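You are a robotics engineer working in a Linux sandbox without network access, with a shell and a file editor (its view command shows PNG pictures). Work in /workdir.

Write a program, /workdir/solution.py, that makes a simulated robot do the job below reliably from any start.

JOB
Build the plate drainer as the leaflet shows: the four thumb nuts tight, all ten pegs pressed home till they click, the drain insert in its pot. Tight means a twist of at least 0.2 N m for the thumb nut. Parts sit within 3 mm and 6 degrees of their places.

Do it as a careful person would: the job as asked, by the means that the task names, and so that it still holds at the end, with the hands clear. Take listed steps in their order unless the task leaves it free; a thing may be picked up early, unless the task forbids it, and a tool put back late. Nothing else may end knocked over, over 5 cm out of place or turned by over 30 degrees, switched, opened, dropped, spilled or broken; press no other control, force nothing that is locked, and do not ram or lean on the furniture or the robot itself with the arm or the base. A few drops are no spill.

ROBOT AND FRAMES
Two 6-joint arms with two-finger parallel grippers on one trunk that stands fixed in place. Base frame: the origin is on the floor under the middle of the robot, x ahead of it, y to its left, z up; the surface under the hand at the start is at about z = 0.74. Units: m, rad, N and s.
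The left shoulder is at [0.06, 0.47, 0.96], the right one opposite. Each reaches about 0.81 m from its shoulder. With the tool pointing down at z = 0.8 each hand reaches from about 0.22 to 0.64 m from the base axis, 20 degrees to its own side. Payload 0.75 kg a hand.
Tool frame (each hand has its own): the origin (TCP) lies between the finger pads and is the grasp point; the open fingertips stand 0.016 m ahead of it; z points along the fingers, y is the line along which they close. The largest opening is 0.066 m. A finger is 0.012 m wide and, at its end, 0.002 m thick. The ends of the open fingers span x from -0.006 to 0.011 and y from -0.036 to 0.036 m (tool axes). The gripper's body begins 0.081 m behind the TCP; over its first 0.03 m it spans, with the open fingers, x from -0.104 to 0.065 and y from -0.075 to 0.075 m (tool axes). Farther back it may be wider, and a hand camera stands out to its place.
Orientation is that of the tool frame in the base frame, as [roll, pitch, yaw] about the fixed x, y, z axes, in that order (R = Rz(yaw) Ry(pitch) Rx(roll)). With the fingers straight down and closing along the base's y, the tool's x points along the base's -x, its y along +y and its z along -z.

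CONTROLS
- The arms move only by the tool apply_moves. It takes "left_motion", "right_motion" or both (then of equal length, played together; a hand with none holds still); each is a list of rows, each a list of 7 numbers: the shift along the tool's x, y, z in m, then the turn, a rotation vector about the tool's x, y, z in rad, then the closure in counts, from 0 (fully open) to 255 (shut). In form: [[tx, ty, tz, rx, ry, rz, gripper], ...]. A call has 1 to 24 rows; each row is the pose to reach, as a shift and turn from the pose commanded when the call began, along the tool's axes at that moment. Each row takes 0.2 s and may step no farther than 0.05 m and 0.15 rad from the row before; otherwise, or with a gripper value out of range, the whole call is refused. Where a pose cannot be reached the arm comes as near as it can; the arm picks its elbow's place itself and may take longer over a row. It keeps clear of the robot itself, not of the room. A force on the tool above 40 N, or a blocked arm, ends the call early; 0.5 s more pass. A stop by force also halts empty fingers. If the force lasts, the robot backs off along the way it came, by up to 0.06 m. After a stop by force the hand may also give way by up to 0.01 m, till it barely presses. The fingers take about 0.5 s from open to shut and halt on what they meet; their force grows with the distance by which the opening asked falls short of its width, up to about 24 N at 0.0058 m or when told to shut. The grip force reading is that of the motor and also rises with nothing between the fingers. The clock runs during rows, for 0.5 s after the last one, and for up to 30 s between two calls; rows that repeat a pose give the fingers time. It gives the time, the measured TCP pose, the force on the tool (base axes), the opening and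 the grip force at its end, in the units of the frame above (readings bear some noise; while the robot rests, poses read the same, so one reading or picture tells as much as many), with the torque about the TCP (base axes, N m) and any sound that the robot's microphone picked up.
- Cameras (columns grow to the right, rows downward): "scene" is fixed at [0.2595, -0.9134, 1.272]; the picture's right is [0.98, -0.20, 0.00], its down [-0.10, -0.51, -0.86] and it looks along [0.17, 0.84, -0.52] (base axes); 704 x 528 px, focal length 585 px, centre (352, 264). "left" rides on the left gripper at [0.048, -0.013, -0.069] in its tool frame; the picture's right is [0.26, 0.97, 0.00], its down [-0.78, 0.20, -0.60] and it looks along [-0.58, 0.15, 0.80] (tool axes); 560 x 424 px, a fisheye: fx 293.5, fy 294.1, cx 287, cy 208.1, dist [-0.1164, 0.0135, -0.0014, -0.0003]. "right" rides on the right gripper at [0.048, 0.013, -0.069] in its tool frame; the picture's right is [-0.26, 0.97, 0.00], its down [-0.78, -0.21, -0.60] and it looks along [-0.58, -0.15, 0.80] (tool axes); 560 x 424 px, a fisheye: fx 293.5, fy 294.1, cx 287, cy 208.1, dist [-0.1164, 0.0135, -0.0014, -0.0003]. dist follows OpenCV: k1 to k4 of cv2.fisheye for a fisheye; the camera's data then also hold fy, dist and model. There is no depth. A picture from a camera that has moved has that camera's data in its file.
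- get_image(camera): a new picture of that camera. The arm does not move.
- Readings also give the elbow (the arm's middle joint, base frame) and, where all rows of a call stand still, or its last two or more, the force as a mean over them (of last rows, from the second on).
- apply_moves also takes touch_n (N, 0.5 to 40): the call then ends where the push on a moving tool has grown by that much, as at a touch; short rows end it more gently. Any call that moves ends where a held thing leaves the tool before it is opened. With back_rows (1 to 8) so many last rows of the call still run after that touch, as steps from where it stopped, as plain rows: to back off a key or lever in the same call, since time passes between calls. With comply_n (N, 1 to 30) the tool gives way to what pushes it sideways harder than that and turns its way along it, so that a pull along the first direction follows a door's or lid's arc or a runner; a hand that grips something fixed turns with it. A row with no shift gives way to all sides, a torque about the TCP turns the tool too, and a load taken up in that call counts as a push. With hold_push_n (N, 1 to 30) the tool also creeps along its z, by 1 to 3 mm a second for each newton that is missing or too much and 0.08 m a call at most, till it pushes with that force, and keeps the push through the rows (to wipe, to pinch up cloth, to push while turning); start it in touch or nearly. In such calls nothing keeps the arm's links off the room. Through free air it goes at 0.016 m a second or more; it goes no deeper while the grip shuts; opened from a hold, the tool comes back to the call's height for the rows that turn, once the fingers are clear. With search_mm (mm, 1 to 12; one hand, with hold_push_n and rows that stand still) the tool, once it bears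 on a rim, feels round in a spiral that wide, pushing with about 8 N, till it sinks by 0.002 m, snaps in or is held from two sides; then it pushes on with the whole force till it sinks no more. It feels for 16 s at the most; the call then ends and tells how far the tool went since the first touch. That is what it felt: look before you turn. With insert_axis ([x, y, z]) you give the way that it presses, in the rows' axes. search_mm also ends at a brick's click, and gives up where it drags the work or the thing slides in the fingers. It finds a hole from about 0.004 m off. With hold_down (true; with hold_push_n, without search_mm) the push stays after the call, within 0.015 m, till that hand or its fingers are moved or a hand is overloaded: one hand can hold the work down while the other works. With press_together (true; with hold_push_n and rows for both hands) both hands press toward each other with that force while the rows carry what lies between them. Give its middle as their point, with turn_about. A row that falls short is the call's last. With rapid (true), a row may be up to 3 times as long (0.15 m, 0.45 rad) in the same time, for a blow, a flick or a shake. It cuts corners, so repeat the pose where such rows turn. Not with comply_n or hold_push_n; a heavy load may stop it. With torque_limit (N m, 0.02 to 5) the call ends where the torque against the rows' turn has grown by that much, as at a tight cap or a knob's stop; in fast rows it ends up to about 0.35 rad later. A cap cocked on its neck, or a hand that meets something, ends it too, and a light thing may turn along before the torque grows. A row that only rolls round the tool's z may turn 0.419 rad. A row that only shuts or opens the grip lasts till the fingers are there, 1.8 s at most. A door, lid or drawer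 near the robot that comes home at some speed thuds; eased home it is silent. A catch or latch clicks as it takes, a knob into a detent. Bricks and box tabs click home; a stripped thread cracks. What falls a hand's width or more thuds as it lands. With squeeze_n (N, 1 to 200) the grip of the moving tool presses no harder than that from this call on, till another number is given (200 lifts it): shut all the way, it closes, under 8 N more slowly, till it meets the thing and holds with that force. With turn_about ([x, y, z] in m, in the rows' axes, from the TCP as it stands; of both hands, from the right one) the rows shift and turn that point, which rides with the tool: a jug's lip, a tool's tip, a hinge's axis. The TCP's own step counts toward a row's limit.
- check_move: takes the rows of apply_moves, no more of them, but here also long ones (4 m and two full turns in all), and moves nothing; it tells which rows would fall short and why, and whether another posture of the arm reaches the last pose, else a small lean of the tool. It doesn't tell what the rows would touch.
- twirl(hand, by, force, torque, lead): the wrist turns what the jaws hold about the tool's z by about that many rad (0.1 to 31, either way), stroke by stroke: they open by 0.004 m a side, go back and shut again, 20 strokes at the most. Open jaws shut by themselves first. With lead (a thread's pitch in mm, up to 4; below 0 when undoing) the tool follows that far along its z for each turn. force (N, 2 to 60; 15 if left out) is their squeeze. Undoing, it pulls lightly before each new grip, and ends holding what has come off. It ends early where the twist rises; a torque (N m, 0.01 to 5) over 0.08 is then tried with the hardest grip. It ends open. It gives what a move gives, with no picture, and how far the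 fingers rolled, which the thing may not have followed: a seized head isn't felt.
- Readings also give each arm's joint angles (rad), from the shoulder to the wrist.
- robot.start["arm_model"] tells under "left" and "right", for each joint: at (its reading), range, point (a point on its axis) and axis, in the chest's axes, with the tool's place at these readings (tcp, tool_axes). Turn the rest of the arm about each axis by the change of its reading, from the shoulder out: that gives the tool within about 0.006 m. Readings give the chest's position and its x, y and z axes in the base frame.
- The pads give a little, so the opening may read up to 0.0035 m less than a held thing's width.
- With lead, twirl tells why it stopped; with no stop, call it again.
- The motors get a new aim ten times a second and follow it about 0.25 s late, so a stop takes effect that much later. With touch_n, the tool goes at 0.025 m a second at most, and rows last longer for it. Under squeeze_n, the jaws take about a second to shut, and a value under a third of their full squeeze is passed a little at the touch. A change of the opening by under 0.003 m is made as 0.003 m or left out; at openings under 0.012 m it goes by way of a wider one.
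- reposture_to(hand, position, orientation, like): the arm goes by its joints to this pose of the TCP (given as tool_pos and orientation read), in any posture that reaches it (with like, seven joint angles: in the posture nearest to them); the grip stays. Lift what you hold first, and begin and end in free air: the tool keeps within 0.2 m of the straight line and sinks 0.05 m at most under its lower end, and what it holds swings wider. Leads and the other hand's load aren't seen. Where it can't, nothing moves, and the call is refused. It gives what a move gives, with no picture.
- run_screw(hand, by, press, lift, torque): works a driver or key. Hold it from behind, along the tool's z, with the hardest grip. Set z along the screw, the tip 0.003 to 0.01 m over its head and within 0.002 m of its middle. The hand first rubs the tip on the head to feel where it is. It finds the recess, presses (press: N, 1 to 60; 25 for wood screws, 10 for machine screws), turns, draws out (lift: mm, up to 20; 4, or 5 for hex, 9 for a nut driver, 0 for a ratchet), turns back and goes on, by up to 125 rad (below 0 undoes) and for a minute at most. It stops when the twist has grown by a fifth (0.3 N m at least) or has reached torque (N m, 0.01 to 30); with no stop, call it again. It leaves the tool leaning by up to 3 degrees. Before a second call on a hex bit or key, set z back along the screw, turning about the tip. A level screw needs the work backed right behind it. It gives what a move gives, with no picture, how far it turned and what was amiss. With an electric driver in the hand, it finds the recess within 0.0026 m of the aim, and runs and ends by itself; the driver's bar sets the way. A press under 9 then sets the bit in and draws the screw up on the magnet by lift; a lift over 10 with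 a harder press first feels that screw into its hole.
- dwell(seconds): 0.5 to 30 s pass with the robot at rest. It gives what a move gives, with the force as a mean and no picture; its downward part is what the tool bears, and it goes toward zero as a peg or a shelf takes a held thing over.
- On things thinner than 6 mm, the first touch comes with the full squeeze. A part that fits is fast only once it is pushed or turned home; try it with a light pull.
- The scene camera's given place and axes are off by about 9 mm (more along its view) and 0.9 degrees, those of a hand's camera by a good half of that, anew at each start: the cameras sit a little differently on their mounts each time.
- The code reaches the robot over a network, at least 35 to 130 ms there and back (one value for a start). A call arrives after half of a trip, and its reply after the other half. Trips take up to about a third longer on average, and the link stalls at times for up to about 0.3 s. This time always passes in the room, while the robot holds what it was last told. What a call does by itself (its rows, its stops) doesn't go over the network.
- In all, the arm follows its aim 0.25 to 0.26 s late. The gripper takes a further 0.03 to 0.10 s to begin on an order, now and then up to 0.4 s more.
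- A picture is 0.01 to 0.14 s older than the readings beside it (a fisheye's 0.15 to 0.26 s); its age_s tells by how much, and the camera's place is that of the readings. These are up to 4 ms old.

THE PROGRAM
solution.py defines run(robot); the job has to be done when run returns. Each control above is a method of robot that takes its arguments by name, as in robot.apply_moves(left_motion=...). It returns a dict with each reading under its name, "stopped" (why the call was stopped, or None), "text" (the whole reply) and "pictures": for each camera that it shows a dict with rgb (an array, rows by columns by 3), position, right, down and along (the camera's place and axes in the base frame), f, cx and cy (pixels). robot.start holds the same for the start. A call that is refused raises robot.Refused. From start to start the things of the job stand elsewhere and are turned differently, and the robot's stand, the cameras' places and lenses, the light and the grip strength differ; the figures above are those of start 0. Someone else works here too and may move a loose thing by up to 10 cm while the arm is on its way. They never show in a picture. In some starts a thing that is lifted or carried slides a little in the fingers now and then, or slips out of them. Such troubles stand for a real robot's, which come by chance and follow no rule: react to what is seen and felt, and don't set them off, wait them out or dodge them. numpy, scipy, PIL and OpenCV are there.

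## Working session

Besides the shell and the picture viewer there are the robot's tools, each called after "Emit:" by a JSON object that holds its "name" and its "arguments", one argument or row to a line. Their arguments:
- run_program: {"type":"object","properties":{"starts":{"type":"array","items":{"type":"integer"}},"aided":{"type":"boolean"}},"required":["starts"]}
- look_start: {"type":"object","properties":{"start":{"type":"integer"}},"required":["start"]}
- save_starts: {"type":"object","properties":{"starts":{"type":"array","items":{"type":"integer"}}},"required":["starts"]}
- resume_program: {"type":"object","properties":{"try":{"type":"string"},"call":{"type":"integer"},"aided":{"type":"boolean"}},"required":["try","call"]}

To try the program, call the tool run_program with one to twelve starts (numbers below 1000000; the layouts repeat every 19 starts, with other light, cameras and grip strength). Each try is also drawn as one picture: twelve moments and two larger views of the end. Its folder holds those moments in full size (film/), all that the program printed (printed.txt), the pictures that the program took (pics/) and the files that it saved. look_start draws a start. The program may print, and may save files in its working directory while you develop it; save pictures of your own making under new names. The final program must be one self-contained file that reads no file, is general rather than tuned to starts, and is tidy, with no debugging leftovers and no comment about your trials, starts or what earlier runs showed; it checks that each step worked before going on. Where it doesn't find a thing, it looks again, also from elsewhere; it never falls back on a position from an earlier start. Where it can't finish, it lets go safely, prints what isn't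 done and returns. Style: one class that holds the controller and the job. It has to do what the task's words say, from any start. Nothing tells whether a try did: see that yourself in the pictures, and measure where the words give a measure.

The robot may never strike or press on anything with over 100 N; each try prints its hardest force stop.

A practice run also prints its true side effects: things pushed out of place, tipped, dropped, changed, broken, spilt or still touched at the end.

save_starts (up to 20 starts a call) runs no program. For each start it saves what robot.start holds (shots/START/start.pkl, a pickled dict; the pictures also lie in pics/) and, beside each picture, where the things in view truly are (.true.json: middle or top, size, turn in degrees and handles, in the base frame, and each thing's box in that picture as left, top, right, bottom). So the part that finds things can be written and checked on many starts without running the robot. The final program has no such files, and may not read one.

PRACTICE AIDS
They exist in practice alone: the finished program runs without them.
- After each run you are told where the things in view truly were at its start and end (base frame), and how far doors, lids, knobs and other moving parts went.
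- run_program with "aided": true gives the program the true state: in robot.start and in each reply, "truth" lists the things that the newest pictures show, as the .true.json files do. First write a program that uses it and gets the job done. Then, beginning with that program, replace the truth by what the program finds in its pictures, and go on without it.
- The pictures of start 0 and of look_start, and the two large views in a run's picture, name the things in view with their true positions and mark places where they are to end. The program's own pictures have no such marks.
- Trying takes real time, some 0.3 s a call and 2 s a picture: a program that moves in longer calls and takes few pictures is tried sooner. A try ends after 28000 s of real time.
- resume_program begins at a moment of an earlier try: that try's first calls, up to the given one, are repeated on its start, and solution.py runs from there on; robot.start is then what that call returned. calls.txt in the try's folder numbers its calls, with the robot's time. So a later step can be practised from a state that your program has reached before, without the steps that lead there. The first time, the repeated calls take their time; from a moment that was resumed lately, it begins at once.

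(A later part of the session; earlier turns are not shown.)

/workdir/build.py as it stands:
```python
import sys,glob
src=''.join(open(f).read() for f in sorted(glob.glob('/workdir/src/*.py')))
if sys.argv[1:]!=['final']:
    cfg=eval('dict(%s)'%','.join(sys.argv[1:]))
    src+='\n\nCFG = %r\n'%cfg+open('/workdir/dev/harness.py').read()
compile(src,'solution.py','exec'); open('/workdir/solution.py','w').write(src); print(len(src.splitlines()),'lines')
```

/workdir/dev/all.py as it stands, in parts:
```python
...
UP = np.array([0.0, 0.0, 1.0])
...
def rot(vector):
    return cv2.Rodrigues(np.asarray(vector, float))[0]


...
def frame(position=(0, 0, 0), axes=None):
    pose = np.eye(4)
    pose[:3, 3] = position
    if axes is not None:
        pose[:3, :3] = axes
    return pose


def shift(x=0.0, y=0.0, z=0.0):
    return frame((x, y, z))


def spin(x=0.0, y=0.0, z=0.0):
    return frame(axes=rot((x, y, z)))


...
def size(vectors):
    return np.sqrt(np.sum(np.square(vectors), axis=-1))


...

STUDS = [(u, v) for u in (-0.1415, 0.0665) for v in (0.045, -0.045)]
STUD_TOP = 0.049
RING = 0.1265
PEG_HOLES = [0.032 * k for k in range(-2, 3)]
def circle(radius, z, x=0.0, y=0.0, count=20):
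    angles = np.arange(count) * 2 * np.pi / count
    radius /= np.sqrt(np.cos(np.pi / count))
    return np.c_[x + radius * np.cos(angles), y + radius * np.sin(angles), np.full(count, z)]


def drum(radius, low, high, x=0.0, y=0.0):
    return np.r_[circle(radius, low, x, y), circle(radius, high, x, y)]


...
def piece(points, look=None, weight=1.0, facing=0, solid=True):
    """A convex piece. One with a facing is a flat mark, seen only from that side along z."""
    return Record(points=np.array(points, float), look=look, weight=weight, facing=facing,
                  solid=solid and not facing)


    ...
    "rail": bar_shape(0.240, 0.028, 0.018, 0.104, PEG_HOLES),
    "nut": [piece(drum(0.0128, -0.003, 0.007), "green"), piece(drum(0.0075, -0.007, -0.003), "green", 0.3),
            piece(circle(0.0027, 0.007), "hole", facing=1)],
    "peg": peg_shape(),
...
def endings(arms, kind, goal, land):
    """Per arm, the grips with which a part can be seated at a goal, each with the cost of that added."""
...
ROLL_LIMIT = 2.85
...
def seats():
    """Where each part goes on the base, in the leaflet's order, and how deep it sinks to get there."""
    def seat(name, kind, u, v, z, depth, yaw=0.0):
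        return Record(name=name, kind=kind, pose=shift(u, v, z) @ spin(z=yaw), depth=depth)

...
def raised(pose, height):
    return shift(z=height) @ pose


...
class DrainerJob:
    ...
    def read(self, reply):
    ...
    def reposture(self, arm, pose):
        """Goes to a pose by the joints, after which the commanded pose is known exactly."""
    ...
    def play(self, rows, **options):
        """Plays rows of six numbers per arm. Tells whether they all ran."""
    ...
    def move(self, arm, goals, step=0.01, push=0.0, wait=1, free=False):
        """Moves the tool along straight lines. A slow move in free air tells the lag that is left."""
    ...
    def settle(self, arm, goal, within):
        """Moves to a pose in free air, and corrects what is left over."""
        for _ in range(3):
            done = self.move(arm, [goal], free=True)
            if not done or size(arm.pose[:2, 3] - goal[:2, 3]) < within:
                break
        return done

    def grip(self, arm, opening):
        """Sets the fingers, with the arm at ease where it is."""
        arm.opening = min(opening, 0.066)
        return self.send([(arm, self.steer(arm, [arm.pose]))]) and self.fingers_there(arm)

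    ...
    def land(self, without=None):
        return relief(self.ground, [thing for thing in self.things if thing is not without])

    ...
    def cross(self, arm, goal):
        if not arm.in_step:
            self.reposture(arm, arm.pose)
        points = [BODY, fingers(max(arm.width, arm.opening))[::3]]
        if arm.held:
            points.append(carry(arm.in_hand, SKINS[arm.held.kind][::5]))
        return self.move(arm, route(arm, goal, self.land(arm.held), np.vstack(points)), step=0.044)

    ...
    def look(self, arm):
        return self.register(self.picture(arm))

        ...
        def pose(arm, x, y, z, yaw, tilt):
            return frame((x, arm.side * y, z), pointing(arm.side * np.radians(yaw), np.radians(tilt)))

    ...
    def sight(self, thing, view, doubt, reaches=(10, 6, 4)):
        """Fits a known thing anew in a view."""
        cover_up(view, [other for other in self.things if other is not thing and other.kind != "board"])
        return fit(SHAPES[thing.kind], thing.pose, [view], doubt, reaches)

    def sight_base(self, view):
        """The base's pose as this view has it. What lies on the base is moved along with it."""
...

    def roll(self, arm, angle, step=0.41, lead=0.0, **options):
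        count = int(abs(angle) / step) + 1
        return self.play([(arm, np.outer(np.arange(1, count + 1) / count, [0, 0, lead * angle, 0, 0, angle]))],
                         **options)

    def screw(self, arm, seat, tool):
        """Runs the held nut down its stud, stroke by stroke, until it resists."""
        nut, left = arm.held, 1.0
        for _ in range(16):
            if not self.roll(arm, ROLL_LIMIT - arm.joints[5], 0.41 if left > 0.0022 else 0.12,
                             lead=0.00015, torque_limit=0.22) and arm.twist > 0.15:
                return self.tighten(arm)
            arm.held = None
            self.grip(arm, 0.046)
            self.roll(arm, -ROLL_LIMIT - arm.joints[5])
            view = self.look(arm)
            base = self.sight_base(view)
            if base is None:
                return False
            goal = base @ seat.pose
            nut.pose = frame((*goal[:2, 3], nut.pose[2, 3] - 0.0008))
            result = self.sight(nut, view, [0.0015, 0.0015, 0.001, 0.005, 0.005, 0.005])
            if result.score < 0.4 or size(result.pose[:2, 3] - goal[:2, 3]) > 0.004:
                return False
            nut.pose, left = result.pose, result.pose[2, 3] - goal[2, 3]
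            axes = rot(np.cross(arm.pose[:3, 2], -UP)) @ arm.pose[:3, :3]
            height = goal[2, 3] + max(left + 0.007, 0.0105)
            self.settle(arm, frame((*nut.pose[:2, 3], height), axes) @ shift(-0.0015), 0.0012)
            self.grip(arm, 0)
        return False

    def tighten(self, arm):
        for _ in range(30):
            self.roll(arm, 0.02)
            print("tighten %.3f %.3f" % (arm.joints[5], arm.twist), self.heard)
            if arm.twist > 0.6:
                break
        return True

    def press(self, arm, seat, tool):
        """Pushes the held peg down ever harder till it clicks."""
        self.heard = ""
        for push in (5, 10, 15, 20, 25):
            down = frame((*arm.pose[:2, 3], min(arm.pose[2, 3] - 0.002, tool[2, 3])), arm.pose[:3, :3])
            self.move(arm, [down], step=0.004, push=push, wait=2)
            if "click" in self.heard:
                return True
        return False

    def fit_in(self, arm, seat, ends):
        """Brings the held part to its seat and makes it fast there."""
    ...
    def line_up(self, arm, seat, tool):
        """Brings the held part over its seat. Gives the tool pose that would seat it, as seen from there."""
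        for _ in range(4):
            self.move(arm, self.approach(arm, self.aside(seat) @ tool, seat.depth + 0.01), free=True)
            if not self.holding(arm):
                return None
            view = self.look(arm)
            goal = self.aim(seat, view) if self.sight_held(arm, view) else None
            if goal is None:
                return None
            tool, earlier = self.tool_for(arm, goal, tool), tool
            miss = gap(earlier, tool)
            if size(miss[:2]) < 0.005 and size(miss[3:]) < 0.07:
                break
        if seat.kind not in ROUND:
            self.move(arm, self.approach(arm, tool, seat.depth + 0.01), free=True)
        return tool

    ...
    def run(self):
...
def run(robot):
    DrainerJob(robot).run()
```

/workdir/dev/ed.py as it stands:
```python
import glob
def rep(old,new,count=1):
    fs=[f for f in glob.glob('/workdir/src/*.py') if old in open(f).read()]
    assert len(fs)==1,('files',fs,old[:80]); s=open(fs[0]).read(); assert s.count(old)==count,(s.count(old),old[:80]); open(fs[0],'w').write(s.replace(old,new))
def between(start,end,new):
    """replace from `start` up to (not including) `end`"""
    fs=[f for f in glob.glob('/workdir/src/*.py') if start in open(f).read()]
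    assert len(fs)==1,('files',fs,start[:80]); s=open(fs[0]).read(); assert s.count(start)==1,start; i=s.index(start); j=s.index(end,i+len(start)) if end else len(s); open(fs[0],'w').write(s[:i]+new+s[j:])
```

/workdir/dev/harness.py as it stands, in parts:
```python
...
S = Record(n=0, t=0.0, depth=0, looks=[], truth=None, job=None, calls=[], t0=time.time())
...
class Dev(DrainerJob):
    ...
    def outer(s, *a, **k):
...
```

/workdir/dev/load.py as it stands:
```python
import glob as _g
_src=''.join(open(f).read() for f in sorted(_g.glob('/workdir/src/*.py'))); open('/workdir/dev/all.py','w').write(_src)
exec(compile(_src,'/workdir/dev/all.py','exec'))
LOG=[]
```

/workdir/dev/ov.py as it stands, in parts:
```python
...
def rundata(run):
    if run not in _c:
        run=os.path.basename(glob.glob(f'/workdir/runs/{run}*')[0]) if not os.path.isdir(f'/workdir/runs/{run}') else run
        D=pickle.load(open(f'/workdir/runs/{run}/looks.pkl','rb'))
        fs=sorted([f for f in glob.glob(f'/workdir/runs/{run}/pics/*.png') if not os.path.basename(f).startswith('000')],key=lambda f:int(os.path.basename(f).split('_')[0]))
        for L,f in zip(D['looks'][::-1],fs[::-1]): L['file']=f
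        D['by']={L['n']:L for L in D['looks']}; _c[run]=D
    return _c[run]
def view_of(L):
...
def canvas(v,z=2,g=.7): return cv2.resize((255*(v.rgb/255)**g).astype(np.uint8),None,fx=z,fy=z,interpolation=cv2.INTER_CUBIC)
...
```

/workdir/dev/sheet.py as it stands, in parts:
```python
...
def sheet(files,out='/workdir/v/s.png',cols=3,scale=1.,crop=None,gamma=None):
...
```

View /workdir/runs/025_start19/film.png

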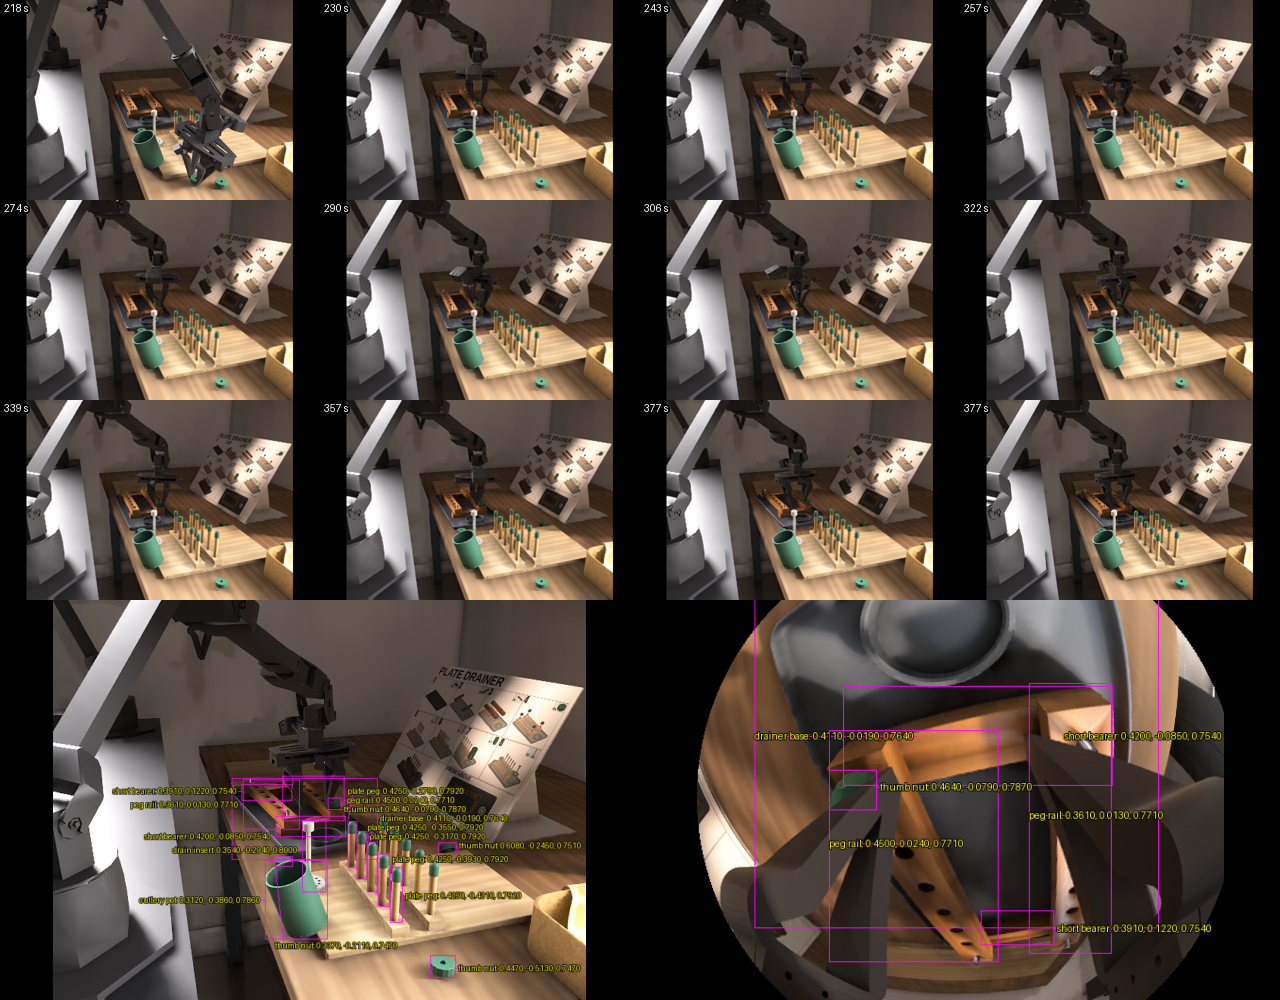

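```bash
cd /workdir; cat > dev/e1.py <<'E'
from ed import *
rep('for u in (-0.1415, 0.0665)','for u in (-0.142, 0.066)')
rep('''[piece(drum(0.0128, -0.003, 0.007), "green"), piece(drum(0.0075, -0.007, -0.003), "green", 0.3),
            piece(circle(0.0027, 0.007), "hole", facing=1)]''','''[piece(drum(0.013, -0.003, 0.007), "green"), piece(drum(0.0075, -0.007, -0.003), "green", 0.3),
            piece(circle(0.0029, 0.007), "hole", facing=1)]''')
between('''    def roll(self, arm, angle''','''    def press''','''    def roll(self, arm, angle, step=0.41, lead=0.0, **options):
        count = int(abs(angle) / step) + 1
        return self.play([(arm, np.outer(np.arange(1, count + 1) / count, [0, 0, lead * angle, 0, 0, angle]))],
                         **options)

    def stroke(self, arm, step):
        """Turns the nut in the fingers as far as the wrist goes. Tells whether it became tight."""
        for _ in range(10):
            room = ROLL_LIMIT - arm.joints[5]
            if room < 0.1 or arm.width < 0.021:
                break
            free = self.roll(arm, min(room, 20 * step), step, THREAD / (2 * np.pi), torque_limit=0.14)
            if (not free or arm.twist > 0.16) and self.tighten(arm):
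                return True
        return False

    def tighten(self, arm):
        """Turns on in small steps while the nut resists, bearing down so that the base stays put."""
        twists = []
        while len(twists) < 14 and arm.joints[5] < ROLL_LIMIT + 0.05 and arm.width > 0.021:
            self.move(arm, [arm.pose @ spin(z=0.085)], push=5)
            twists.append(arm.twist)
            if len(twists) > 1 and max(twists[-2:]) < 0.12:
                break
            if sum(twist > 0.3 for twist in twists) > 1 or sum(twist > 0.26 for twist in twists) > 5:
                return True
        return False

    def screw(self, arm, seat, tool):
        """Runs the held nut down its stud, with a fresh look and grip for each stroke, till it is tight."""
        nut, left = arm.held, seat.depth
        for _ in range(16):
            if self.stroke(arm, 0.41 if left > 0.002 else 0.15):
                return True
            arm.held = None
            if arm.width < 0.021:
                self.move(arm, [raised(arm.pose, 0.025)])
            self.grip(arm, 0.046)
            self.roll(arm, -ROLL_LIMIT - arm.joints[5])
            view = self.look(arm)
            base = self.sight_base(view)
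            if base is None:
                return False
            goal = base @ seat.pose
            nut.pose = frame((*goal[:2, 3], goal[2, 3] + min(left, 0.007) - THREAD))
            result = self.sight(nut, view, [0.001, 0.001, 0.0015, 0.005, 0.005, 0.005])
            if result.score < 0.4 or size(result.pose[:2, 3] - goal[:2, 3]) > 0.004:
                return False
            nut.pose, left = result.pose, result.pose[2, 3] - goal[2, 3]
            axes = rot(np.cross(arm.pose[:3, 2], -UP)) @ arm.pose[:3, :3]
            height = goal[2, 3] + max(left + 0.007, 0.0105)
            self.settle(arm, frame((*nut.pose[:2, 3], height), axes) @ shift(-0.002, -0.0012), 0.0015)
            self.grip(arm, 0)
        return False

''')
rep('STUD_TOP = 0.049\n','THREAD = 0.0009\n')
rep("seat.depth + 0.01), free=True)\n            if not self.holding","seat.depth + 0.012), free=True)\n            if not self.holding")
E
./py dev/e1.py; grep -n STUD_TOP src/*; cat > ex/nut.py <<'E'
arm=next(a for a in job.arms if a.held); job.open_seats=[s for s in seats() if s.name in [o.name for o in job.open_seats]]; seat=job.open_seats[0]
for a in job.arms: a.learned[:]=0
ends=endings(job.arms,seat.kind,job.base.pose@seat.pose,job.land())
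print(job.fit_in(arm,seat,ends)); job.open_seats.pop(0)
job.open_seats=[s for s in job.open_seats if s.kind!='nut' and (s.kind!='peg' or s.name in('peg 1 of the far row','peg 2 of the far row'))]
job.run()
E
python3 build.py "resume='/workdir/runs/021_start19/ck/152.pkl'" "script='/workdir/ex/nut.py'" "ck=('press',)"
```

```text
1786 lines
```

Emit:
{"name": "resume_program", "arguments": {
  "try": "021_start19",
  "call": 152
}}

```text
start 19: the program ran to its end; ended at 329 s after 63 calls; force stops 0; side effects: none; picture: runs/026_start19/film.png
truly, at the start (base frame, m): drainer base middle [0.523, -0.039, 0.764], turned -96.0 degrees; short bearer middle [0.327, -0.031, 0.748], turned 66.0 degrees; peg rail middle [0.477, 0.285, 0.759], turned -2.0 degrees; short bearer middle [0.554, 0.216, 0.758], turned -2.0 degrees; peg rail middle [0.52, 0.363, 0.759], turned 11.0 degrees; cutlery pot middle [0.312, -0.386, 0.786], turned 99.0 degrees; drain insert middle [0.354, -0.294, 0.8], turned 57.0 degrees; thumb nut middle [0.447, -0.513, 0.747], turned -42.0 degrees; thumb nut middle [0.337, -0.21, 0.747], turned -84.0 degrees; thumb nut middle [0.608, -0.245, 0.751], turned -2.0 degrees; thumb nut middle [0.396, -0.486, 0.747], turned 95.0 degrees; plate peg middle [0.425, -0.279, 0.792], turned -90.0 degrees; plate peg middle [0.425, -0.317, 0.792], turned -90.0 degrees; plate peg middle [0.425, -0.355, 0.792], turned -90.0 degrees; plate peg middle [0.425, -0.393, 0.792], turned -90.0 degrees; plate peg middle [0.425, -0.431, 0.792], turned -90.0 degrees
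truly, at the end (base frame, m): drainer base middle [0.379, -0.022, 0.764], turned -91.0 degrees; short bearer middle [0.377, -0.088, 0.754], turned -1.0 degrees; peg rail middle [0.335, 0.016, 0.771], turned -91.0 degrees; short bearer middle [0.381, 0.12, 0.754], turned -1.0 degrees; peg rail middle [0.424, 0.015, 0.771], turned -91.0 degrees; cutlery pot middle [0.312, -0.386, 0.786], turned 99.0 degrees; drain insert middle [0.354, -0.294, 0.8], turned 57.0 degrees; thumb nut middle [0.447, -0.513, 0.747], turned -42.0 degrees; thumb nut middle [0.337, -0.21, 0.747], turned -84.0 degrees; thumb nut middle [0.608, -0.245, 0.751], turned -2.0 degrees; thumb nut middle [0.423, -0.089, 0.787], turned 110.0 degrees; plate peg middle [0.425, -0.279, 0.792], turned -90.0 degrees; plate peg middle [0.425, -0.317, 0.792], turned -90.0 degrees; plate peg middle [0.425, -0.355, 0.792], turned -90.0 degrees; plate peg middle [0.425, -0.393, 0.792], turned -90.0 degrees; plate peg middle [0.425, -0.431, 0.792], turned -90.0 degrees
True
odule>
  File "solution.py", line 1671, in run
    self.install(self.open_seats[0])
    ~~~~~~~~~~~~^^^^^^^^^^^^^^^^^^^^
  File "solution.py", line 1754, in outer
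    if name in ("install", "bring_base") or (name in CFG.get("ck", ())): s.checkpoint()
                                                                         ~~~~~~~~~~~~^^
  File "solution.py", line 1748, in checkpoint
    open("ck/%d.pkl" % S.n, "wb").write(zlib.compress(pickle.dumps({k: v for k, v in vars(s).items() if k != "robot"}), 1)); dump()
                                                      ~~~~~~~~~~~~^^^^^^^^^^^^^^^^^^^^^^^^^^^^^^^^^^^^^^^^^^^^^^^^^^^^
AttributeError: Can't get local object 'run.<locals>.<lambda>'

calls 215 sim 329 wall 301
```

```bash
cd /workdir; sed -i 's/if k != "robot"})/if k != "robot" and not callable(v)})/' dev/harness.py; dev/lg 026_start19 . 100 150 | grep -v -e File -e '\^\^' | grep -v -e 'w4[56]' | head -70
cat > ex/x.py <<'E'
job.read(job.robot.start); S.n=215
arm=next(a for a in job.arms if a.held); nut=arm.held; arm.held=None; arm.in_step=False; arm.opening=.036
for a in job.arms: a.learned[:]=0; a.in_step=False
seat=[s for s in seats() if s.kind=='nut'][0]
job.reposture(arm,arm.pose); job.sight_base(job.look(arm)); nut.pose=job.base.pose@seat.pose; nut.seat=seat
job.open_seats=[s for s in seats() if s.name in('peg 1 of the far row','peg 2 of the far row','pot','insert')]
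job.run()
E
python3 build.py "resume='/workdir/runs/021_start19/ck/152.pkl'" "script='/workdir/ex/x.py'" "ck=('press',)"
```

```text
> fit_in right far right nut
#153 224.2 R19 (425.9,-82.6,835.5) s0.539 q0.08 F[-9,-10,0] Tz0.04 w24.2
> line_up right far right nut (423.9,-81.5,802.6)l0
#154 225.6 R4 (423.5,-82.6,820.0) s0.535 q0.08 F[0,0,4] Tz-0.01 w24.2
- sight_held right = True [1 fits s0.66 n92 d(-1.2,0.4,0.7) r(-1.1,15.3,-1.5)]
- sight_base  = (377.0,-18.7,741.1)l0 [1 fits s0.85 n173 d(-1.4,-2.7,1.1) r(-1.4,-0.1,6.2)]
> enter right far right nut (422.3,-85.0,804.4)l0 [[ 0.     0.   ]
[-0.001  0.   ]
[ 0.     0.   ]]
#156 227.8 R7 (421.5,-85.8,810.0) s0.530 q0.08 F[-2,-1,10] Tz0.01 w24.2
> screw right far right nut (422.3,-85.0,804.4)l0
#157 230.1 R7 (422.5,-84.4,809.7) s0.531 q2.83 F[-1,0,6] Tz-0.01 w24.2
- sight_base  = (375.8,-20.4,740.6)l0 [1 fits s0.67 n213 d(-1.2,-1.7,0.6) r(-1.3,-0.9,31.9)]
#162 237.5 R1 (422.1,-85.4,799.6) s0.530 q-2.83 F[-4,-3,0] Tz0.01 w24.8
#163 240.9 R14 (421.7,-85.2,798.8) s0.530 q2.83 F[1,0,0] Tz-0.04 w24.2
- sight_base  = (375.3,-20.6,740.6)l0 [1 fits s0.66 n205 d(-0.5,-0.2,0.6) r(-1.8,-0.6,-7.4)]
#168 247.5 R1 (420.6,-86.0,798.3) s0.529 q-2.84 F[-2,-2,0] Tz-0.03 w25.3
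#169 252.9 R14 (420.7,-86.8,797.2) s0.529 q2.83 F[4,4,1] Tz-0.08 w25.3
- sight_base  = (374.8,-21.2,740.8)l0 [1 fits s0.64 n212 d(-0.5,-0.5,0.8) r(-1.7,-0.5,0.4)]
#175 260.6 R1 (420.4,-86.4,799.8) s0.528 q-2.84 F[2,3,2] Tz0.04 w26.0
#176 264.8 R14 (420.8,-86.9,799.2) s0.528 q2.84 F[1,-1,-1] Tz-0.01 w26.0
- sight_base  = (376.0,-20.3,740.2)l0 [1 fits s0.67 n210 d(1.2,0.9,0.2) r(-0.8,-0.0,-26.1)]
#183 274.1 R1 (420.9,-86.6,798.3) s0.528 q-2.85 F[2,3,1] Tz0.00 w25.5
#184 278.3 R14 (420.9,-86.9,798.0) s0.528 q2.83 F[-1,-1,-1] Tz-0.06 w25.3
- sight_base  = (375.4,-21.3,740.7)l0 [1 fits s0.64 n210 d(-0.6,-1.0,0.7) r(-1.6,-0.4,18.1)]
#190 286.5 R1 (420.0,-87.3,797.2) s0.527 q-2.83 F[-6,-6,0] Tz-0.03 w24.2
#191 289.9 R14 (420.3,-88.0,797.1) s0.527 q2.84 F[-3,-4,0] Tz-0.04 w24.2
- sight_base  = (376.2,-21.0,740.5)l0 [1 fits s0.65 n211 d(0.8,0.3,0.5) r(-1.1,-0.9,-0.7)]
#197 297.0 R1 (421.4,-86.9,798.7) s0.528 q-2.84 F[-6,-6,0] Tz0.00 w25.1
#198 302.6 R21 (420.6,-87.3,798.0) s0.528 q0.16 F[4,6,6] Tz-0.01 w24.2
#199 308.0 R18 (420.3,-86.7,798.2) s0.527 q2.84 F[-2,-2,0] Tz-0.06 w24.2
- sight_base  = (374.7,-22.7,740.7)l0 [1 fits s0.65 n208 d(-1.5,-1.7,0.7) r(-1.4,-0.6,-0.8)]
#204 314.6 R1 (418.8,-88.9,796.4) s0.525 q-2.85 F[-4,-3,0] Tz0.05 w25.5
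#205 318.9 R21 (418.6,-87.7,796.6) s0.526 q-1.33 F[2,2,0] Tz0.11 w24.2 STOP stopped in row 12 (right hand): the torque grew by the amount asked; the c
> tighten right
#206 319.9 R2 (418.6,-87.8,796.6) s0.526 q-1.27 F[6,6,-3] Tz-0.16 w24.2
#207 320.9 R2 (418.7,-87.7,796.6) s0.526 q-1.21 F[9,8,-3] Tz-0.20 w24.2
#208 321.9 R2 (418.6,-87.6,796.7) s0.526 q-1.16 F[5,4,-5] Tz-0.29 w24.2
#209 322.9 R2 (418.6,-87.5,796.7) s0.525 q-1.11 F[4,1,-4] Tz-0.28 w24.2
#210 323.9 R2 (418.4,-87.6,796.7) s0.525 q-1.06 F[0,0,-6] Tz-0.35 w24.2
#211 324.9 R2 (418.5,-87.7,796.7) s0.525 q-1.01 F[6,6,-3] Tz-0.33 w24.4
#212 326.2 R1 (418.6,-87.5,797.1) s0.525 q-1.02 F[2,2,-4] Tz0.06 w37.3
#213 327.0 rep R0 (418.9,-87.0,797.1) s0.525 q-1.02 F[-1,-1,-1] Tz0.00 w37.3
#214 328.6 R5 (418.7,-87.4,841.2) s0.530 q-1.02 F[0,0,-5] Tz-0.02 w37.3
> confirm right nut@(420.8,-87.9,787.0) l0 far right nut
- sight_base  = (375.7,-21.9,740.7)l0 [1 fits s0.64 n246 d(1.1,0.9,0.7) r(-1.1,-0.2,-39.3)]
Traceback (most recent call last):
if CFG.get("script"): exec(open(CFG["script"]).read(),{**globals(),"job": job})
self.install(self.open_seats[0])
if name in ("install","bring_base") or (name in CFG.get("ck",())): s.checkpoint()
open("ck/%d.pkl" % S.n,"wb").write(zlib.compress(pickle.dumps({k: v for k,v in vars(s).items() if k != "robot"}),1)); dump()
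AttributeError: Can't get local object 'run.<locals>.<lambda>'

1786 lines
```

Emit:
{"name": "resume_program", "arguments": {
  "try": "026_start19",
  "call": 215
}}

```text
start 19: the program ran to its end; ended at 491 s after 87 calls; force stops 0; side effects: drainer peg1 is still touched; picture: runs/027_start19/film.png
truly, at the start (base frame, m): drainer base middle [0.523, -0.039, 0.764], turned -96.0 degrees; short bearer middle [0.327, -0.031, 0.748], turned 66.0 degrees; peg rail middle [0.477, 0.285, 0.759], turned -2.0 degrees; short bearer middle [0.554, 0.216, 0.758], turned -2.0 degrees; peg rail middle [0.52, 0.363, 0.759], turned 11.0 degrees; cutlery pot middle [0.312, -0.386, 0.786], turned 99.0 degrees; drain insert middle [0.354, -0.294, 0.8], turned 57.0 degrees; thumb nut middle [0.447, -0.513, 0.747], turned -42.0 degrees; thumb nut middle [0.337, -0.21, 0.747], turned -84.0 degrees; thumb nut middle [0.608, -0.245, 0.751], turned -2.0 degrees; thumb nut middle [0.396, -0.486, 0.747], turned 95.0 degrees; plate peg middle [0.425, -0.279, 0.792], turned -90.0 degrees; plate peg middle [0.425, -0.317, 0.792], turned -90.0 degrees; plate peg middle [0.425, -0.355, 0.792], turned -90.0 degrees; plate peg middle [0.425, -0.393, 0.792], turned -90.0 degrees; plate peg middle [0.425, -0.431, 0.792], turned -90.0 degrees
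truly, at the end (base frame, m): drainer base middle [0.38, -0.021, 0.764], turned -91.0 degrees; short bearer middle [0.378, -0.087, 0.754], turned -1.0 degrees; peg rail middle [0.336, 0.018, 0.771], turned -91.0 degrees; short bearer middle [0.381, 0.122, 0.754], turned -1.0 degrees; peg rail middle [0.425, 0.017, 0.771], turned -91.0 degrees; cutlery pot middle [0.312, -0.386, 0.786], turned 99.0 degrees; drain insert middle [0.354, -0.294, 0.8], turned 57.0 degrees; thumb nut middle [0.447, -0.513, 0.747], turned -42.0 degrees; thumb nut middle [0.337, -0.21, 0.747], turned -84.0 degrees; thumb nut middle [0.608, -0.245, 0.751], turned -2.0 degrees; thumb nut middle [0.423, -0.088, 0.787], turned 116.0 degrees; plate peg middle [0.453, 0.115, 0.757], turned -151.0 degrees; plate peg middle [0.265, -0.422, 1.003], turned 58.0 degrees; plate peg middle [0.425, -0.355, 0.792], turned -90.0 degrees; plate peg middle [0.425, -0.393, 0.792], turned -90.0 degrees; plate peg middle [0.425, -0.431, 0.792], turned -90.0 degrees
Stopped: no room to put a peg down. Not done: peg 1 of the far row, peg 2 of the far row, pot, insert
calls 302 sim 491 wall 620
```

```bash
cd /workdir; dev/lg 027_start19 . 130 150 | grep -v '^\[' 
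```

```text
#216 330.7 rep R0 (419.6,-87.7,841.9) s0.530 q-1.02 F[-1,-1,-1] Tz-0.01 w37.3
- sight_base  = (375.9,-21.4,740.9)l0 [3 fits s0.60 n258 d(-2.6,-5.4,0.9) r(-0.6,-1.1,-17.4)]
CHECKPOINT 217 t 331 wall 274
> install peg 1 of the far row
> pick peg@(421.3,-278.6,792.6) l0 right a-0.70 r0.0 o30 c2.4
#218 335.6 R19 (420.8,-279.2,868.8) s0.528 q-2.74 F[2,1,2] Tz0.05 w50.4
- sight_loose peg@(421.3,-278.6,792.6) l0 = True [1 fits s0.83 n86 d(0.6,-0.7,0.4) r(-5.6,2.0,-4.0)]
#220 337.2 R2 (421.1,-278.9,856.4) s0.528 q-2.74 F[-7,-2,2] Tz0.03 w29.2
#221 338.6 R4 (422.3,-279.6,828.5) s0.527 q-2.76 F[3,1,3] Tz-0.01 w29.2
#222 339.4 R1 (422.4,-279.8,827.8) s0.527 q-2.76 F[-4,0,0] Tz-0.01 w10.6
#223 341.4 R7 (422.7,-279.7,865.4) s0.530 q-2.74 F[-1,0,-6] Tz-0.04 w10.6
> fit_in right peg 1 of the far row
#224 346.1 R20 (421.3,77.2,877.4) s0.540 q-0.59 F[1,0,3] Tz-0.11 w10.6
#225 347.3 R3 (421.1,77.2,876.9) s0.540 q-0.59 F[1,0,2] Tz-0.08 w10.6
> line_up right peg 1 of the far row (422.9,79.3,843.3)l40
#226 348.7 R4 (422.2,77.8,867.8) s0.539 q-0.61 F[2,3,4] Tz-0.03 w10.6
- sight_held right = True [1 fits s0.66 n102 d(-0.8,0.3,0.6) r(4.3,0.2,-2.6)]
- sight_base  = (375.5,-21.0,740.4)l0 [1 fits s0.71 n80 d(-0.4,0.4,0.4) r(0.8,0.5,0.2)]
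> enter right peg 1 of the far row (422.6,78.1,843.3)l40 [[ 0.     0.   ]
#228 351.1 R8 (421.5,78.6,854.5) s0.537 q-0.64 F[-1,-1,6] Tz-0.08 w10.6
CHECKPOINT 228 t 351 wall 309
> press right peg 1 of the far row (422.6,78.1,843.3)l40
#229 352.7 R5 (421.0,79.1,849.0) s0.536 q-0.66 F[2,1,13] Tz-0.01 w10.6
#230 354.1 R4 (420.9,78.5,840.5) s0.535 q-0.69 F[5,6,15] Tz-0.05 w8.5
#231 355.3 R3 (419.8,75.9,826.7) s0.534 q-0.69 F[5,5,13] Tz0.03 w8.5
#232 356.5 R3 (418.1,67.8,800.9) s0.533 q-0.69 F[6,6,10] Tz0.06 w8.3
#233 357.6 R3 (417.6,66.7,798.5) s0.532 q-0.70 F[6,6,29] Tz0.02 w8.0
#234 359.6 R15 (417.3,63.4,807.5) s0.532 q-0.67 F[0,-2,0] Tz0.02 w0.0 STOP stopped in row 5 (right hand): the held thing left the tool; the commanded 
> line_up right peg 1 of the far row (422.6,78.1,843.3)l40
#235 362.4 R11 (422.8,79.1,880.5) s0.540 q-0.62 F[-3,-4,3] Tz-0.05 w0.0
#236 363.7 R1 (423.3,79.1,880.7) s0.540 q-0.61 F[-3,-3,-4] Tz0.06 w29.9
> find_again peg@(423.0,80.9,845.9) l0
> search peg [0.423  0.0809 0.8459]
#237 364.5 rep R0 (423.3,78.9,880.8) s0.540 q-0.61 F[-1,-2,-2] Tz-0.01 w29.9
#238 369.2 R20 (288.3,-421.5,1020.7) s0.348 q0.27 F[4,2,0] Tz0.00 w29.9
#239 370.0 R1 (288.2,-421.6,1020.7) s0.348 q0.27 F[3,2,0] Tz0.00 w29.9
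#240 370.8 rep L0 (287.3,422.1,1023.8) s0.351 q-0.19 F[1,0,-1] Tz0.01 w40.5
#241 375.6 L20 (422.3,81.9,908.8) s0.515 q1.53 F[-7,7,0] Tz-0.03 w65.5
#242 377.0 L4 (421.7,82.0,898.1) s0.512 q1.54 F[0,1,4] Tz-0.04 w65.5
#244 381.4 L18 (424.4,79.7,901.7) s0.513 q0.04 F[2,-2,-2] Tz0.09 w65.5
#246 385.7 L18 (420.9,82.5,896.1) s0.512 q-1.46 F[0,-1,2] Tz0.05 w65.5
- holding right = False 
- holding right = False 
> pick peg@(421.4,-316.7,792.5) l0 right a-0.70 r0.0 o30 c2.5
#248 391.7 L17 (289.0,421.2,1021.4) s0.352 q-0.18 F[6,-2,1] Tz0.01 w65.5
#249 396.4 R20 (420.8,-318.6,877.2) s0.504 q2.74 F[-9,-6,0] Tz0.02 w49.9
#250 397.8 R4 (420.4,-317.3,869.1) s0.504 q2.76 F[1,0,3] Tz-0.01 w49.9
- sight_loose peg@(421.4,-316.7,792.5) l0 = True [1 fits s0.70 n86 d(0.5,0.0,0.3) r(-0.0,0.4,-2.8)]
#252 399.1 R3 (420.5,-316.3,857.4) s0.503 q2.76 F[2,2,4] Tz0.01 w29.9
#253 400.1 R2 (421.3,-317.1,858.9) s0.503 q2.76 F[6,5,-5] Tz-0.01 w29.9
#254 401.5 R4 (422.2,-316.7,829.7) s0.503 q2.78 F[2,2,3] Tz-0.01 w29.9
#255 402.8 R1 (422.3,-316.7,830.2) s0.503 q2.78 F[-5,-3,0] Tz0.04 w10.8
#256 404.8 R7 (422.5,-316.5,869.8) s0.506 q2.75 F[-1,0,-4] Tz0.02 w10.8
> fit_in right peg 1 of the far row
#257 409.5 R20 (438.3,-106.5,870.9) s0.534 q1.04 F[-9,-8,0] Tz0.01 w10.8
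#258 413.7 R18 (423.1,78.6,879.3) s0.544 q-0.57 F[-7,-11,2] Tz-0.07 w10.8
> line_up right peg 1 of the far row (422.5,79.9,845.9)l40
#259 415.1 R4 (423.4,78.9,869.3) s0.542 q-0.59 F[0,-1,3] Tz-0.01 w10.8
- sight_held right = True [1 fits s0.61 n104 d(-1.5,-0.1,-0.3) r(7.0,34.2,-6.0)]
- sight_base  = (375.4,-20.0,740.5)l0 [1 fits s0.70 n79 d(-0.1,1.0,0.5) r(1.1,0.4,-2.0)]
> enter right peg 1 of the far row (422.2,78.3,845.1)l42 [[ 0.     0.   ]
#261 417.4 R8 (423.8,76.6,859.5) s0.532 q-0.71 F[2,2,8] Tz-0.03 w10.8
#262 419.8 R9 (422.9,77.9,859.5) s0.532 q-0.72 F[-3,-4,8] Tz-0.06 w10.8
#263 422.0 R8 (423.6,77.5,859.1) s0.533 q-0.71 F[0,0,8] Tz0.02 w10.8
#264 423.4 R4 (422.8,77.1,867.9) s0.534 q-0.67 F[0,-2,-6] Tz0.02 w10.8
> line_up right peg 1 of the far row (422.2,78.3,845.1)l42
#265 424.8 R4 (423.5,79.1,868.8) s0.536 q-0.67 F[-2,-1,4] Tz-0.07 w10.8
- sight_held right = True [3 fits s0.72 n110 d(2.2,-0.5,-2.0) r(4.6,120.6,-3.9)]
- sight_base  = (375.5,-19.9,740.2)l0 [1 fits s0.66 n76 d(0.1,0.2,0.2) r(0.3,0.3,0.5)]
#267 426.4 R4 (421.4,73.9,859.2) s0.516 q-1.01 F[4,5,1] Tz-0.05 w10.8
- sight_held right = True [1 fits s0.68 n111 d(0.2,-0.3,-0.3) r(4.2,34.0,-4.9)]
- sight_base  = (375.7,-19.4,740.2)l0 [1 fits s0.72 n81 d(0.2,0.5,0.2) r(0.4,-0.3,2.8)]
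> enter right peg 1 of the far row (421.0,77.2,844.5)l50
#269 428.9 R9 (421.5,77.4,859.0) s0.511 q-1.20 F[-1,-2,6] Tz-0.03 w10.8
#270 431.3 R9 (421.0,80.6,858.8) s0.513 q-1.17 F[-6,-6,6] Tz0.01 w10.8
#271 433.5 R8 (420.6,77.0,858.6) s0.510 q-1.20 F[-3,-3,8] Tz0.13 w10.8
#272 435.7 R8 (422.0,78.9,858.4) s0.511 q-1.22 F[4,5,6] Tz0.05 w10.8
#273 437.1 R4 (419.8,78.2,866.9) s0.512 q-1.16 F[-1,0,-6] Tz0.05 w10.8
> line_up right peg 1 of the far row (421.0,77.2,844.5)l50
#274 438.5 R4 (421.0,78.2,872.7) s0.512 q-1.15 F[-1,-2,4] Tz-0.02 w10.8
- sight_held right = True [9 fits s0.60 n116 d(0.9,-0.2,-1.8) r(-1.2,112.0,1.7)]
- sight_base  = (375.7,-19.6,740.1)l0 [1 fits s0.65 n51 d(-0.0,-0.2,0.1) r(0.5,0.1,-2.5)]
#276 440.1 R4 (419.5,73.1,863.7) s0.496 q-1.66 F[-1,-2,3] Tz0.04 w10.8
- sight_held right = True [1 fits s0.64 n117 d(-0.1,0.0,0.2) r(-2.1,-3.0,2.9)]
- sight_base  = (375.0,-20.4,739.9)l0 [1 fits s0.69 n53 d(-0.7,-0.8,-0.1) r(-0.3,0.3,4.2)]
> enter right peg 1 of the far row (419.6,74.3,842.9)l56
#278 442.2 R7 (420.5,75.6,858.7) s0.496 q-1.72 F[-6,-6,8] Tz0.00 w10.8
#279 444.6 R9 (416.9,74.1,858.5) s0.494 q-1.73 F[-2,-1,7] Tz0.00 w10.8
#280 446.8 R8 (420.7,74.5,858.3) s0.496 q-1.73 F[-6,-6,6] Tz-0.01 w10.8
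#281 449.2 R9 (420.3,78.2,858.4) s0.498 q-1.74 F[-3,-5,6] Tz0.02 w10.8
#282 451.4 R8 (420.1,74.6,858.3) s0.495 q-1.74 F[-1,-2,8] Tz-0.04 w10.8
#283 452.8 R4 (420.3,73.0,866.0) s0.495 q-1.67 F[5,6,-5] Tz-0.08 w10.8
> line_up right peg 1 of the far row (419.6,74.3,842.9)l56
#284 454.2 R4 (421.0,74.0,867.7) s0.496 q-1.65 F[-3,-5,4] Tz-0.03 w10.8
- sight_held right = True [1 fits s0.67 n118 d(0.1,-0.1,-0.7) r(2.6,27.8,-4.5)]
- sight_base  = (376.1,-18.7,740.5)l0 [1 fits s0.68 n47 d(1.1,1.8,0.5) r(1.1,-0.4,-2.2)]
> enter right peg 1 of the far row (420.6,75.6,843.4)l58
#286 456.5 R8 (420.7,75.2,858.3) s0.494 q-1.85 F[0,1,4] Tz-0.05 w10.8
#287 458.9 R9 (421.0,77.3,857.8) s0.495 q-1.84 F[-5,-6,7] Tz-0.01 w10.8
#288 461.1 R8 (421.4,74.2,857.9) s0.494 q-1.83 F[-3,-2,7] Tz0.09 w10.8
#289 463.5 R9 (419.4,73.9,858.1) s0.492 q-1.86 F[0,1,5] Tz-0.04 w10.8
#290 465.9 R9 (421.9,78.3,857.9) s0.497 q-1.83 F[-6,-7,6] Tz-0.03 w10.8
#291 467.3 R4 (421.3,77.1,865.6) s0.497 q-1.73 F[3,3,-6] Tz0.03 w10.8
> line_up right peg 1 of the far row (420.6,75.6,843.4)l58
#292 468.7 R4 (419.5,76.2,868.3) s0.495 q-1.75 F[1,2,2] Tz-0.04 w10.8
- sight_held right = True [1 fits s0.64 n119 d(-0.0,-0.1,-0.6) r(3.0,18.8,-4.1)]
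- sight_base  = (376.0,-18.3,740.1)l0 [1 fits s0.62 n39 d(-0.0,0.4,0.1) r(0.2,-0.0,0.0)]
> enter right peg 1 of the far row (420.8,75.8,842.4)l59
#294 471.0 R8 (420.1,77.0,857.7) s0.493 q-1.91 F[-2,-1,6] Tz-0.01 w10.8
#295 473.4 R9 (416.7,75.9,857.8) s0.490 q-1.93 F[-3,-2,5] Tz0.03 w10.8
#296 475.6 R8 (422.1,73.7,857.6) s0.492 q-1.94 F[-6,-6,7] Tz-0.04 w10.8
#297 478.2 R9 (421.5,79.8,857.5) s0.496 q-1.90 F[-4,-5,6] Tz-0.04 w10.8
#298 480.4 R8 (422.5,77.7,857.4) s0.495 q-1.89 F[-3,-2,7] Tz-0.02 w10.8
#299 481.8 R4 (422.8,77.2,867.1) s0.495 q-1.83 F[6,8,-4] Tz-0.04 w10.8
> set_aside right
#300 483.9 L7 (288.6,420.3,1021.0) s0.352 q-0.18 F[0,1,4] Tz0.04 w65.5
#301 488.5 R20 (328.0,-345.4,1015.5) s0.373 q0.01 F[7,3,0] Tz0.01 w10.8
#302 490.8 R8 (290.1,-421.6,1021.4) s0.350 q0.27 F[8,1,2] Tz-0.02 w10.8
```

```bash
cd /workdir; ./py dev/ov.py 027_start19 227 260 266 268 -c 2 -s 0.75
```

```text
(no output)
```

View /workdir/v/s.png

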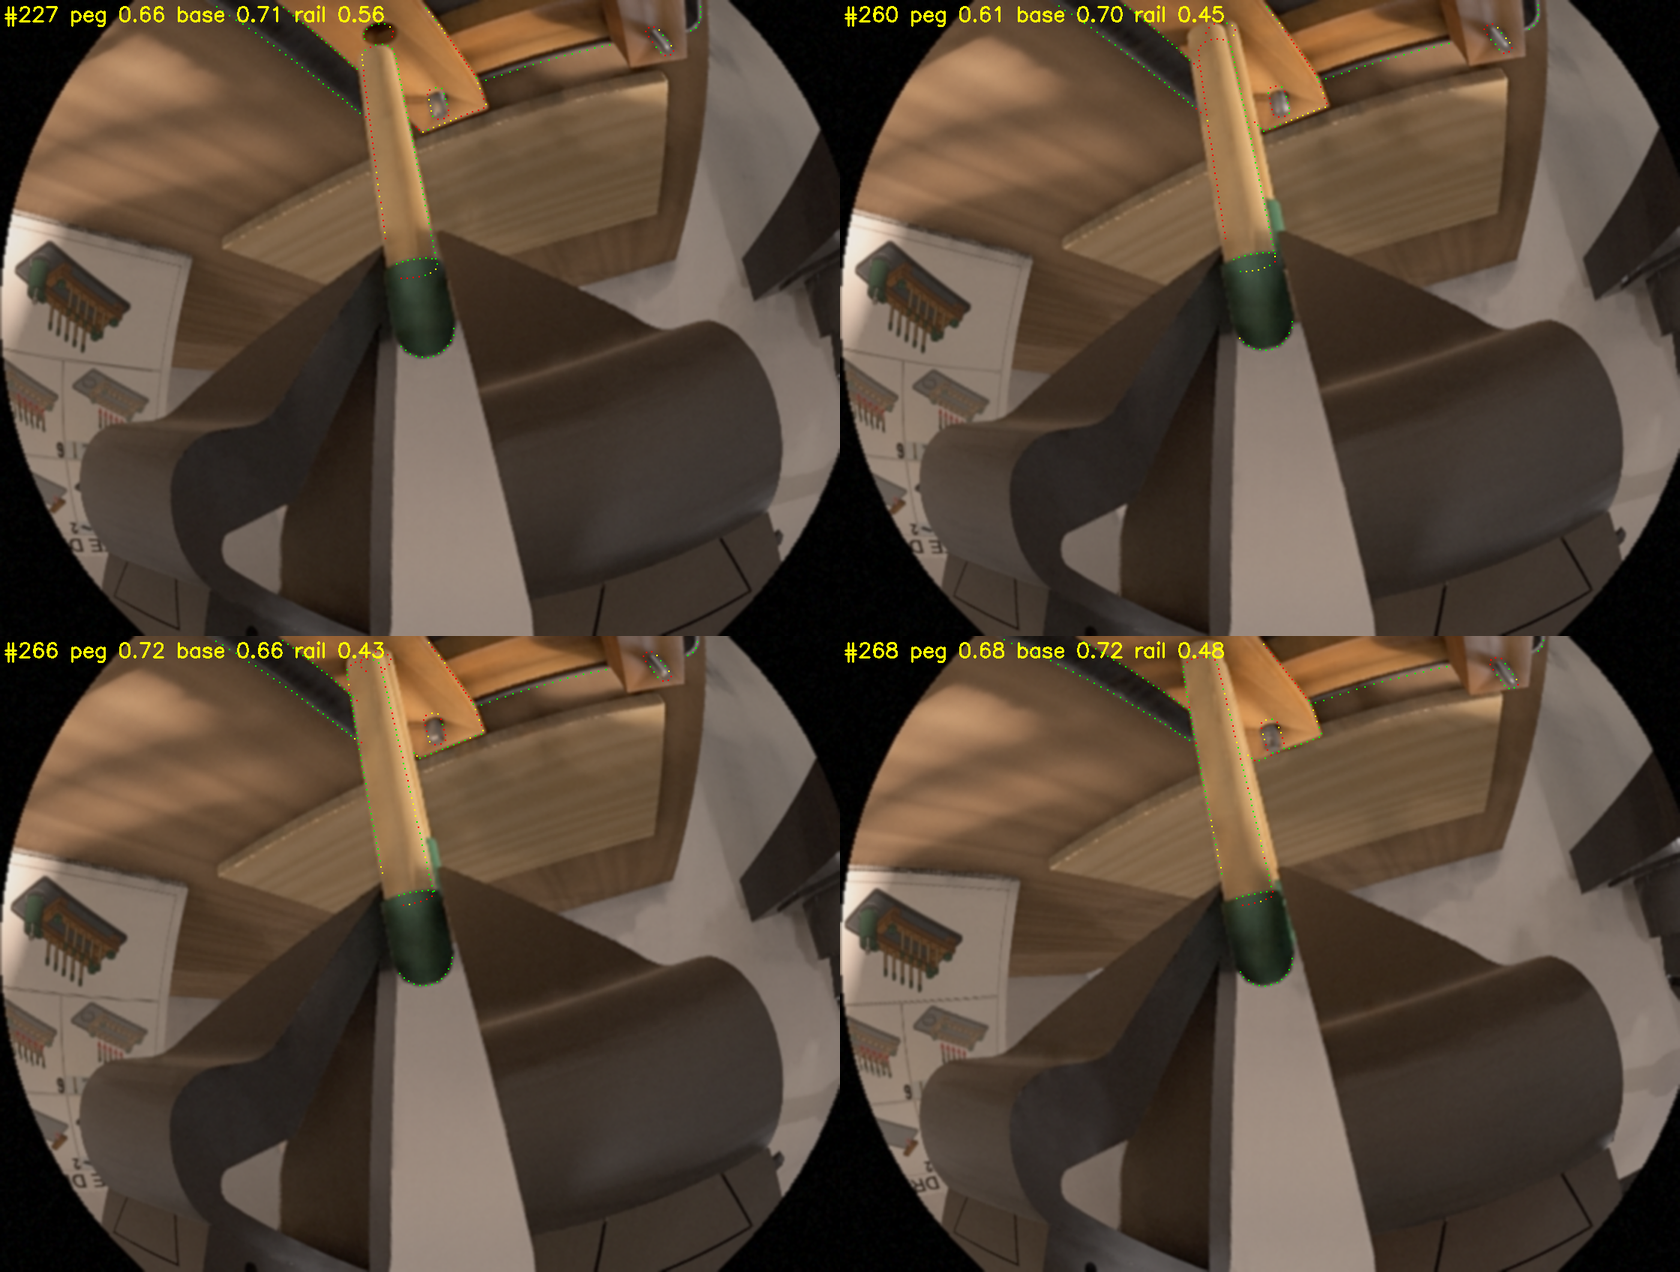

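```bash
cd /workdir; cat > dev/t1.py <<'E'
exec(open('/workdir/dev/ov.py').read().split("if __name__")[0])
D=rundata('027_start19'); ims=[]
for n in (243,245,247,219):
    L=D['by'][n]; v=view_of(L); ims.append(canvas(v,2))
sheet(ims,'/workdir/v/s.png',2,.8)
L=D['by'][249+2]
for k,p,s,h in L['things']:
    if k=='peg': print(1000*p[:3,3],p[:3,2])
E
./py dev/t1.py; ls runs/027_start19/film
```

```text
[ 471.38 -278.69  793.18] [0. 0. 1.]
[ 421.25 -392.74  792.85] [ 0. -0.  1.]
[ 471.22 -393.09  792.55] [ 0. -0.  1.]
[ 471.27 -354.82  792.33] [ 0. -0.  1.]
[ 421.4  -354.75  792.78] [-0. -0.  1.]
[ 421.4  -316.71  792.54] [-0. -0.  1.]
[ 471.12 -431.14  792.89] [-0.  0.  1.]
[ 421.27 -430.74  792.96] [0. 0. 1.]
[ 471.31 -316.7   792.28] [-0.  0.  1.]
[732.51  24.47 750.73] [ 1.   -0.01 -0.02]
00_218s.png
01_230s.png
02_259s.png
03_273s.png
04_306s.png
05_322s.png
06_358s.png
07_377s.png
08_420s.png
09_442s.png
10_491s.png
11_491s.png
```

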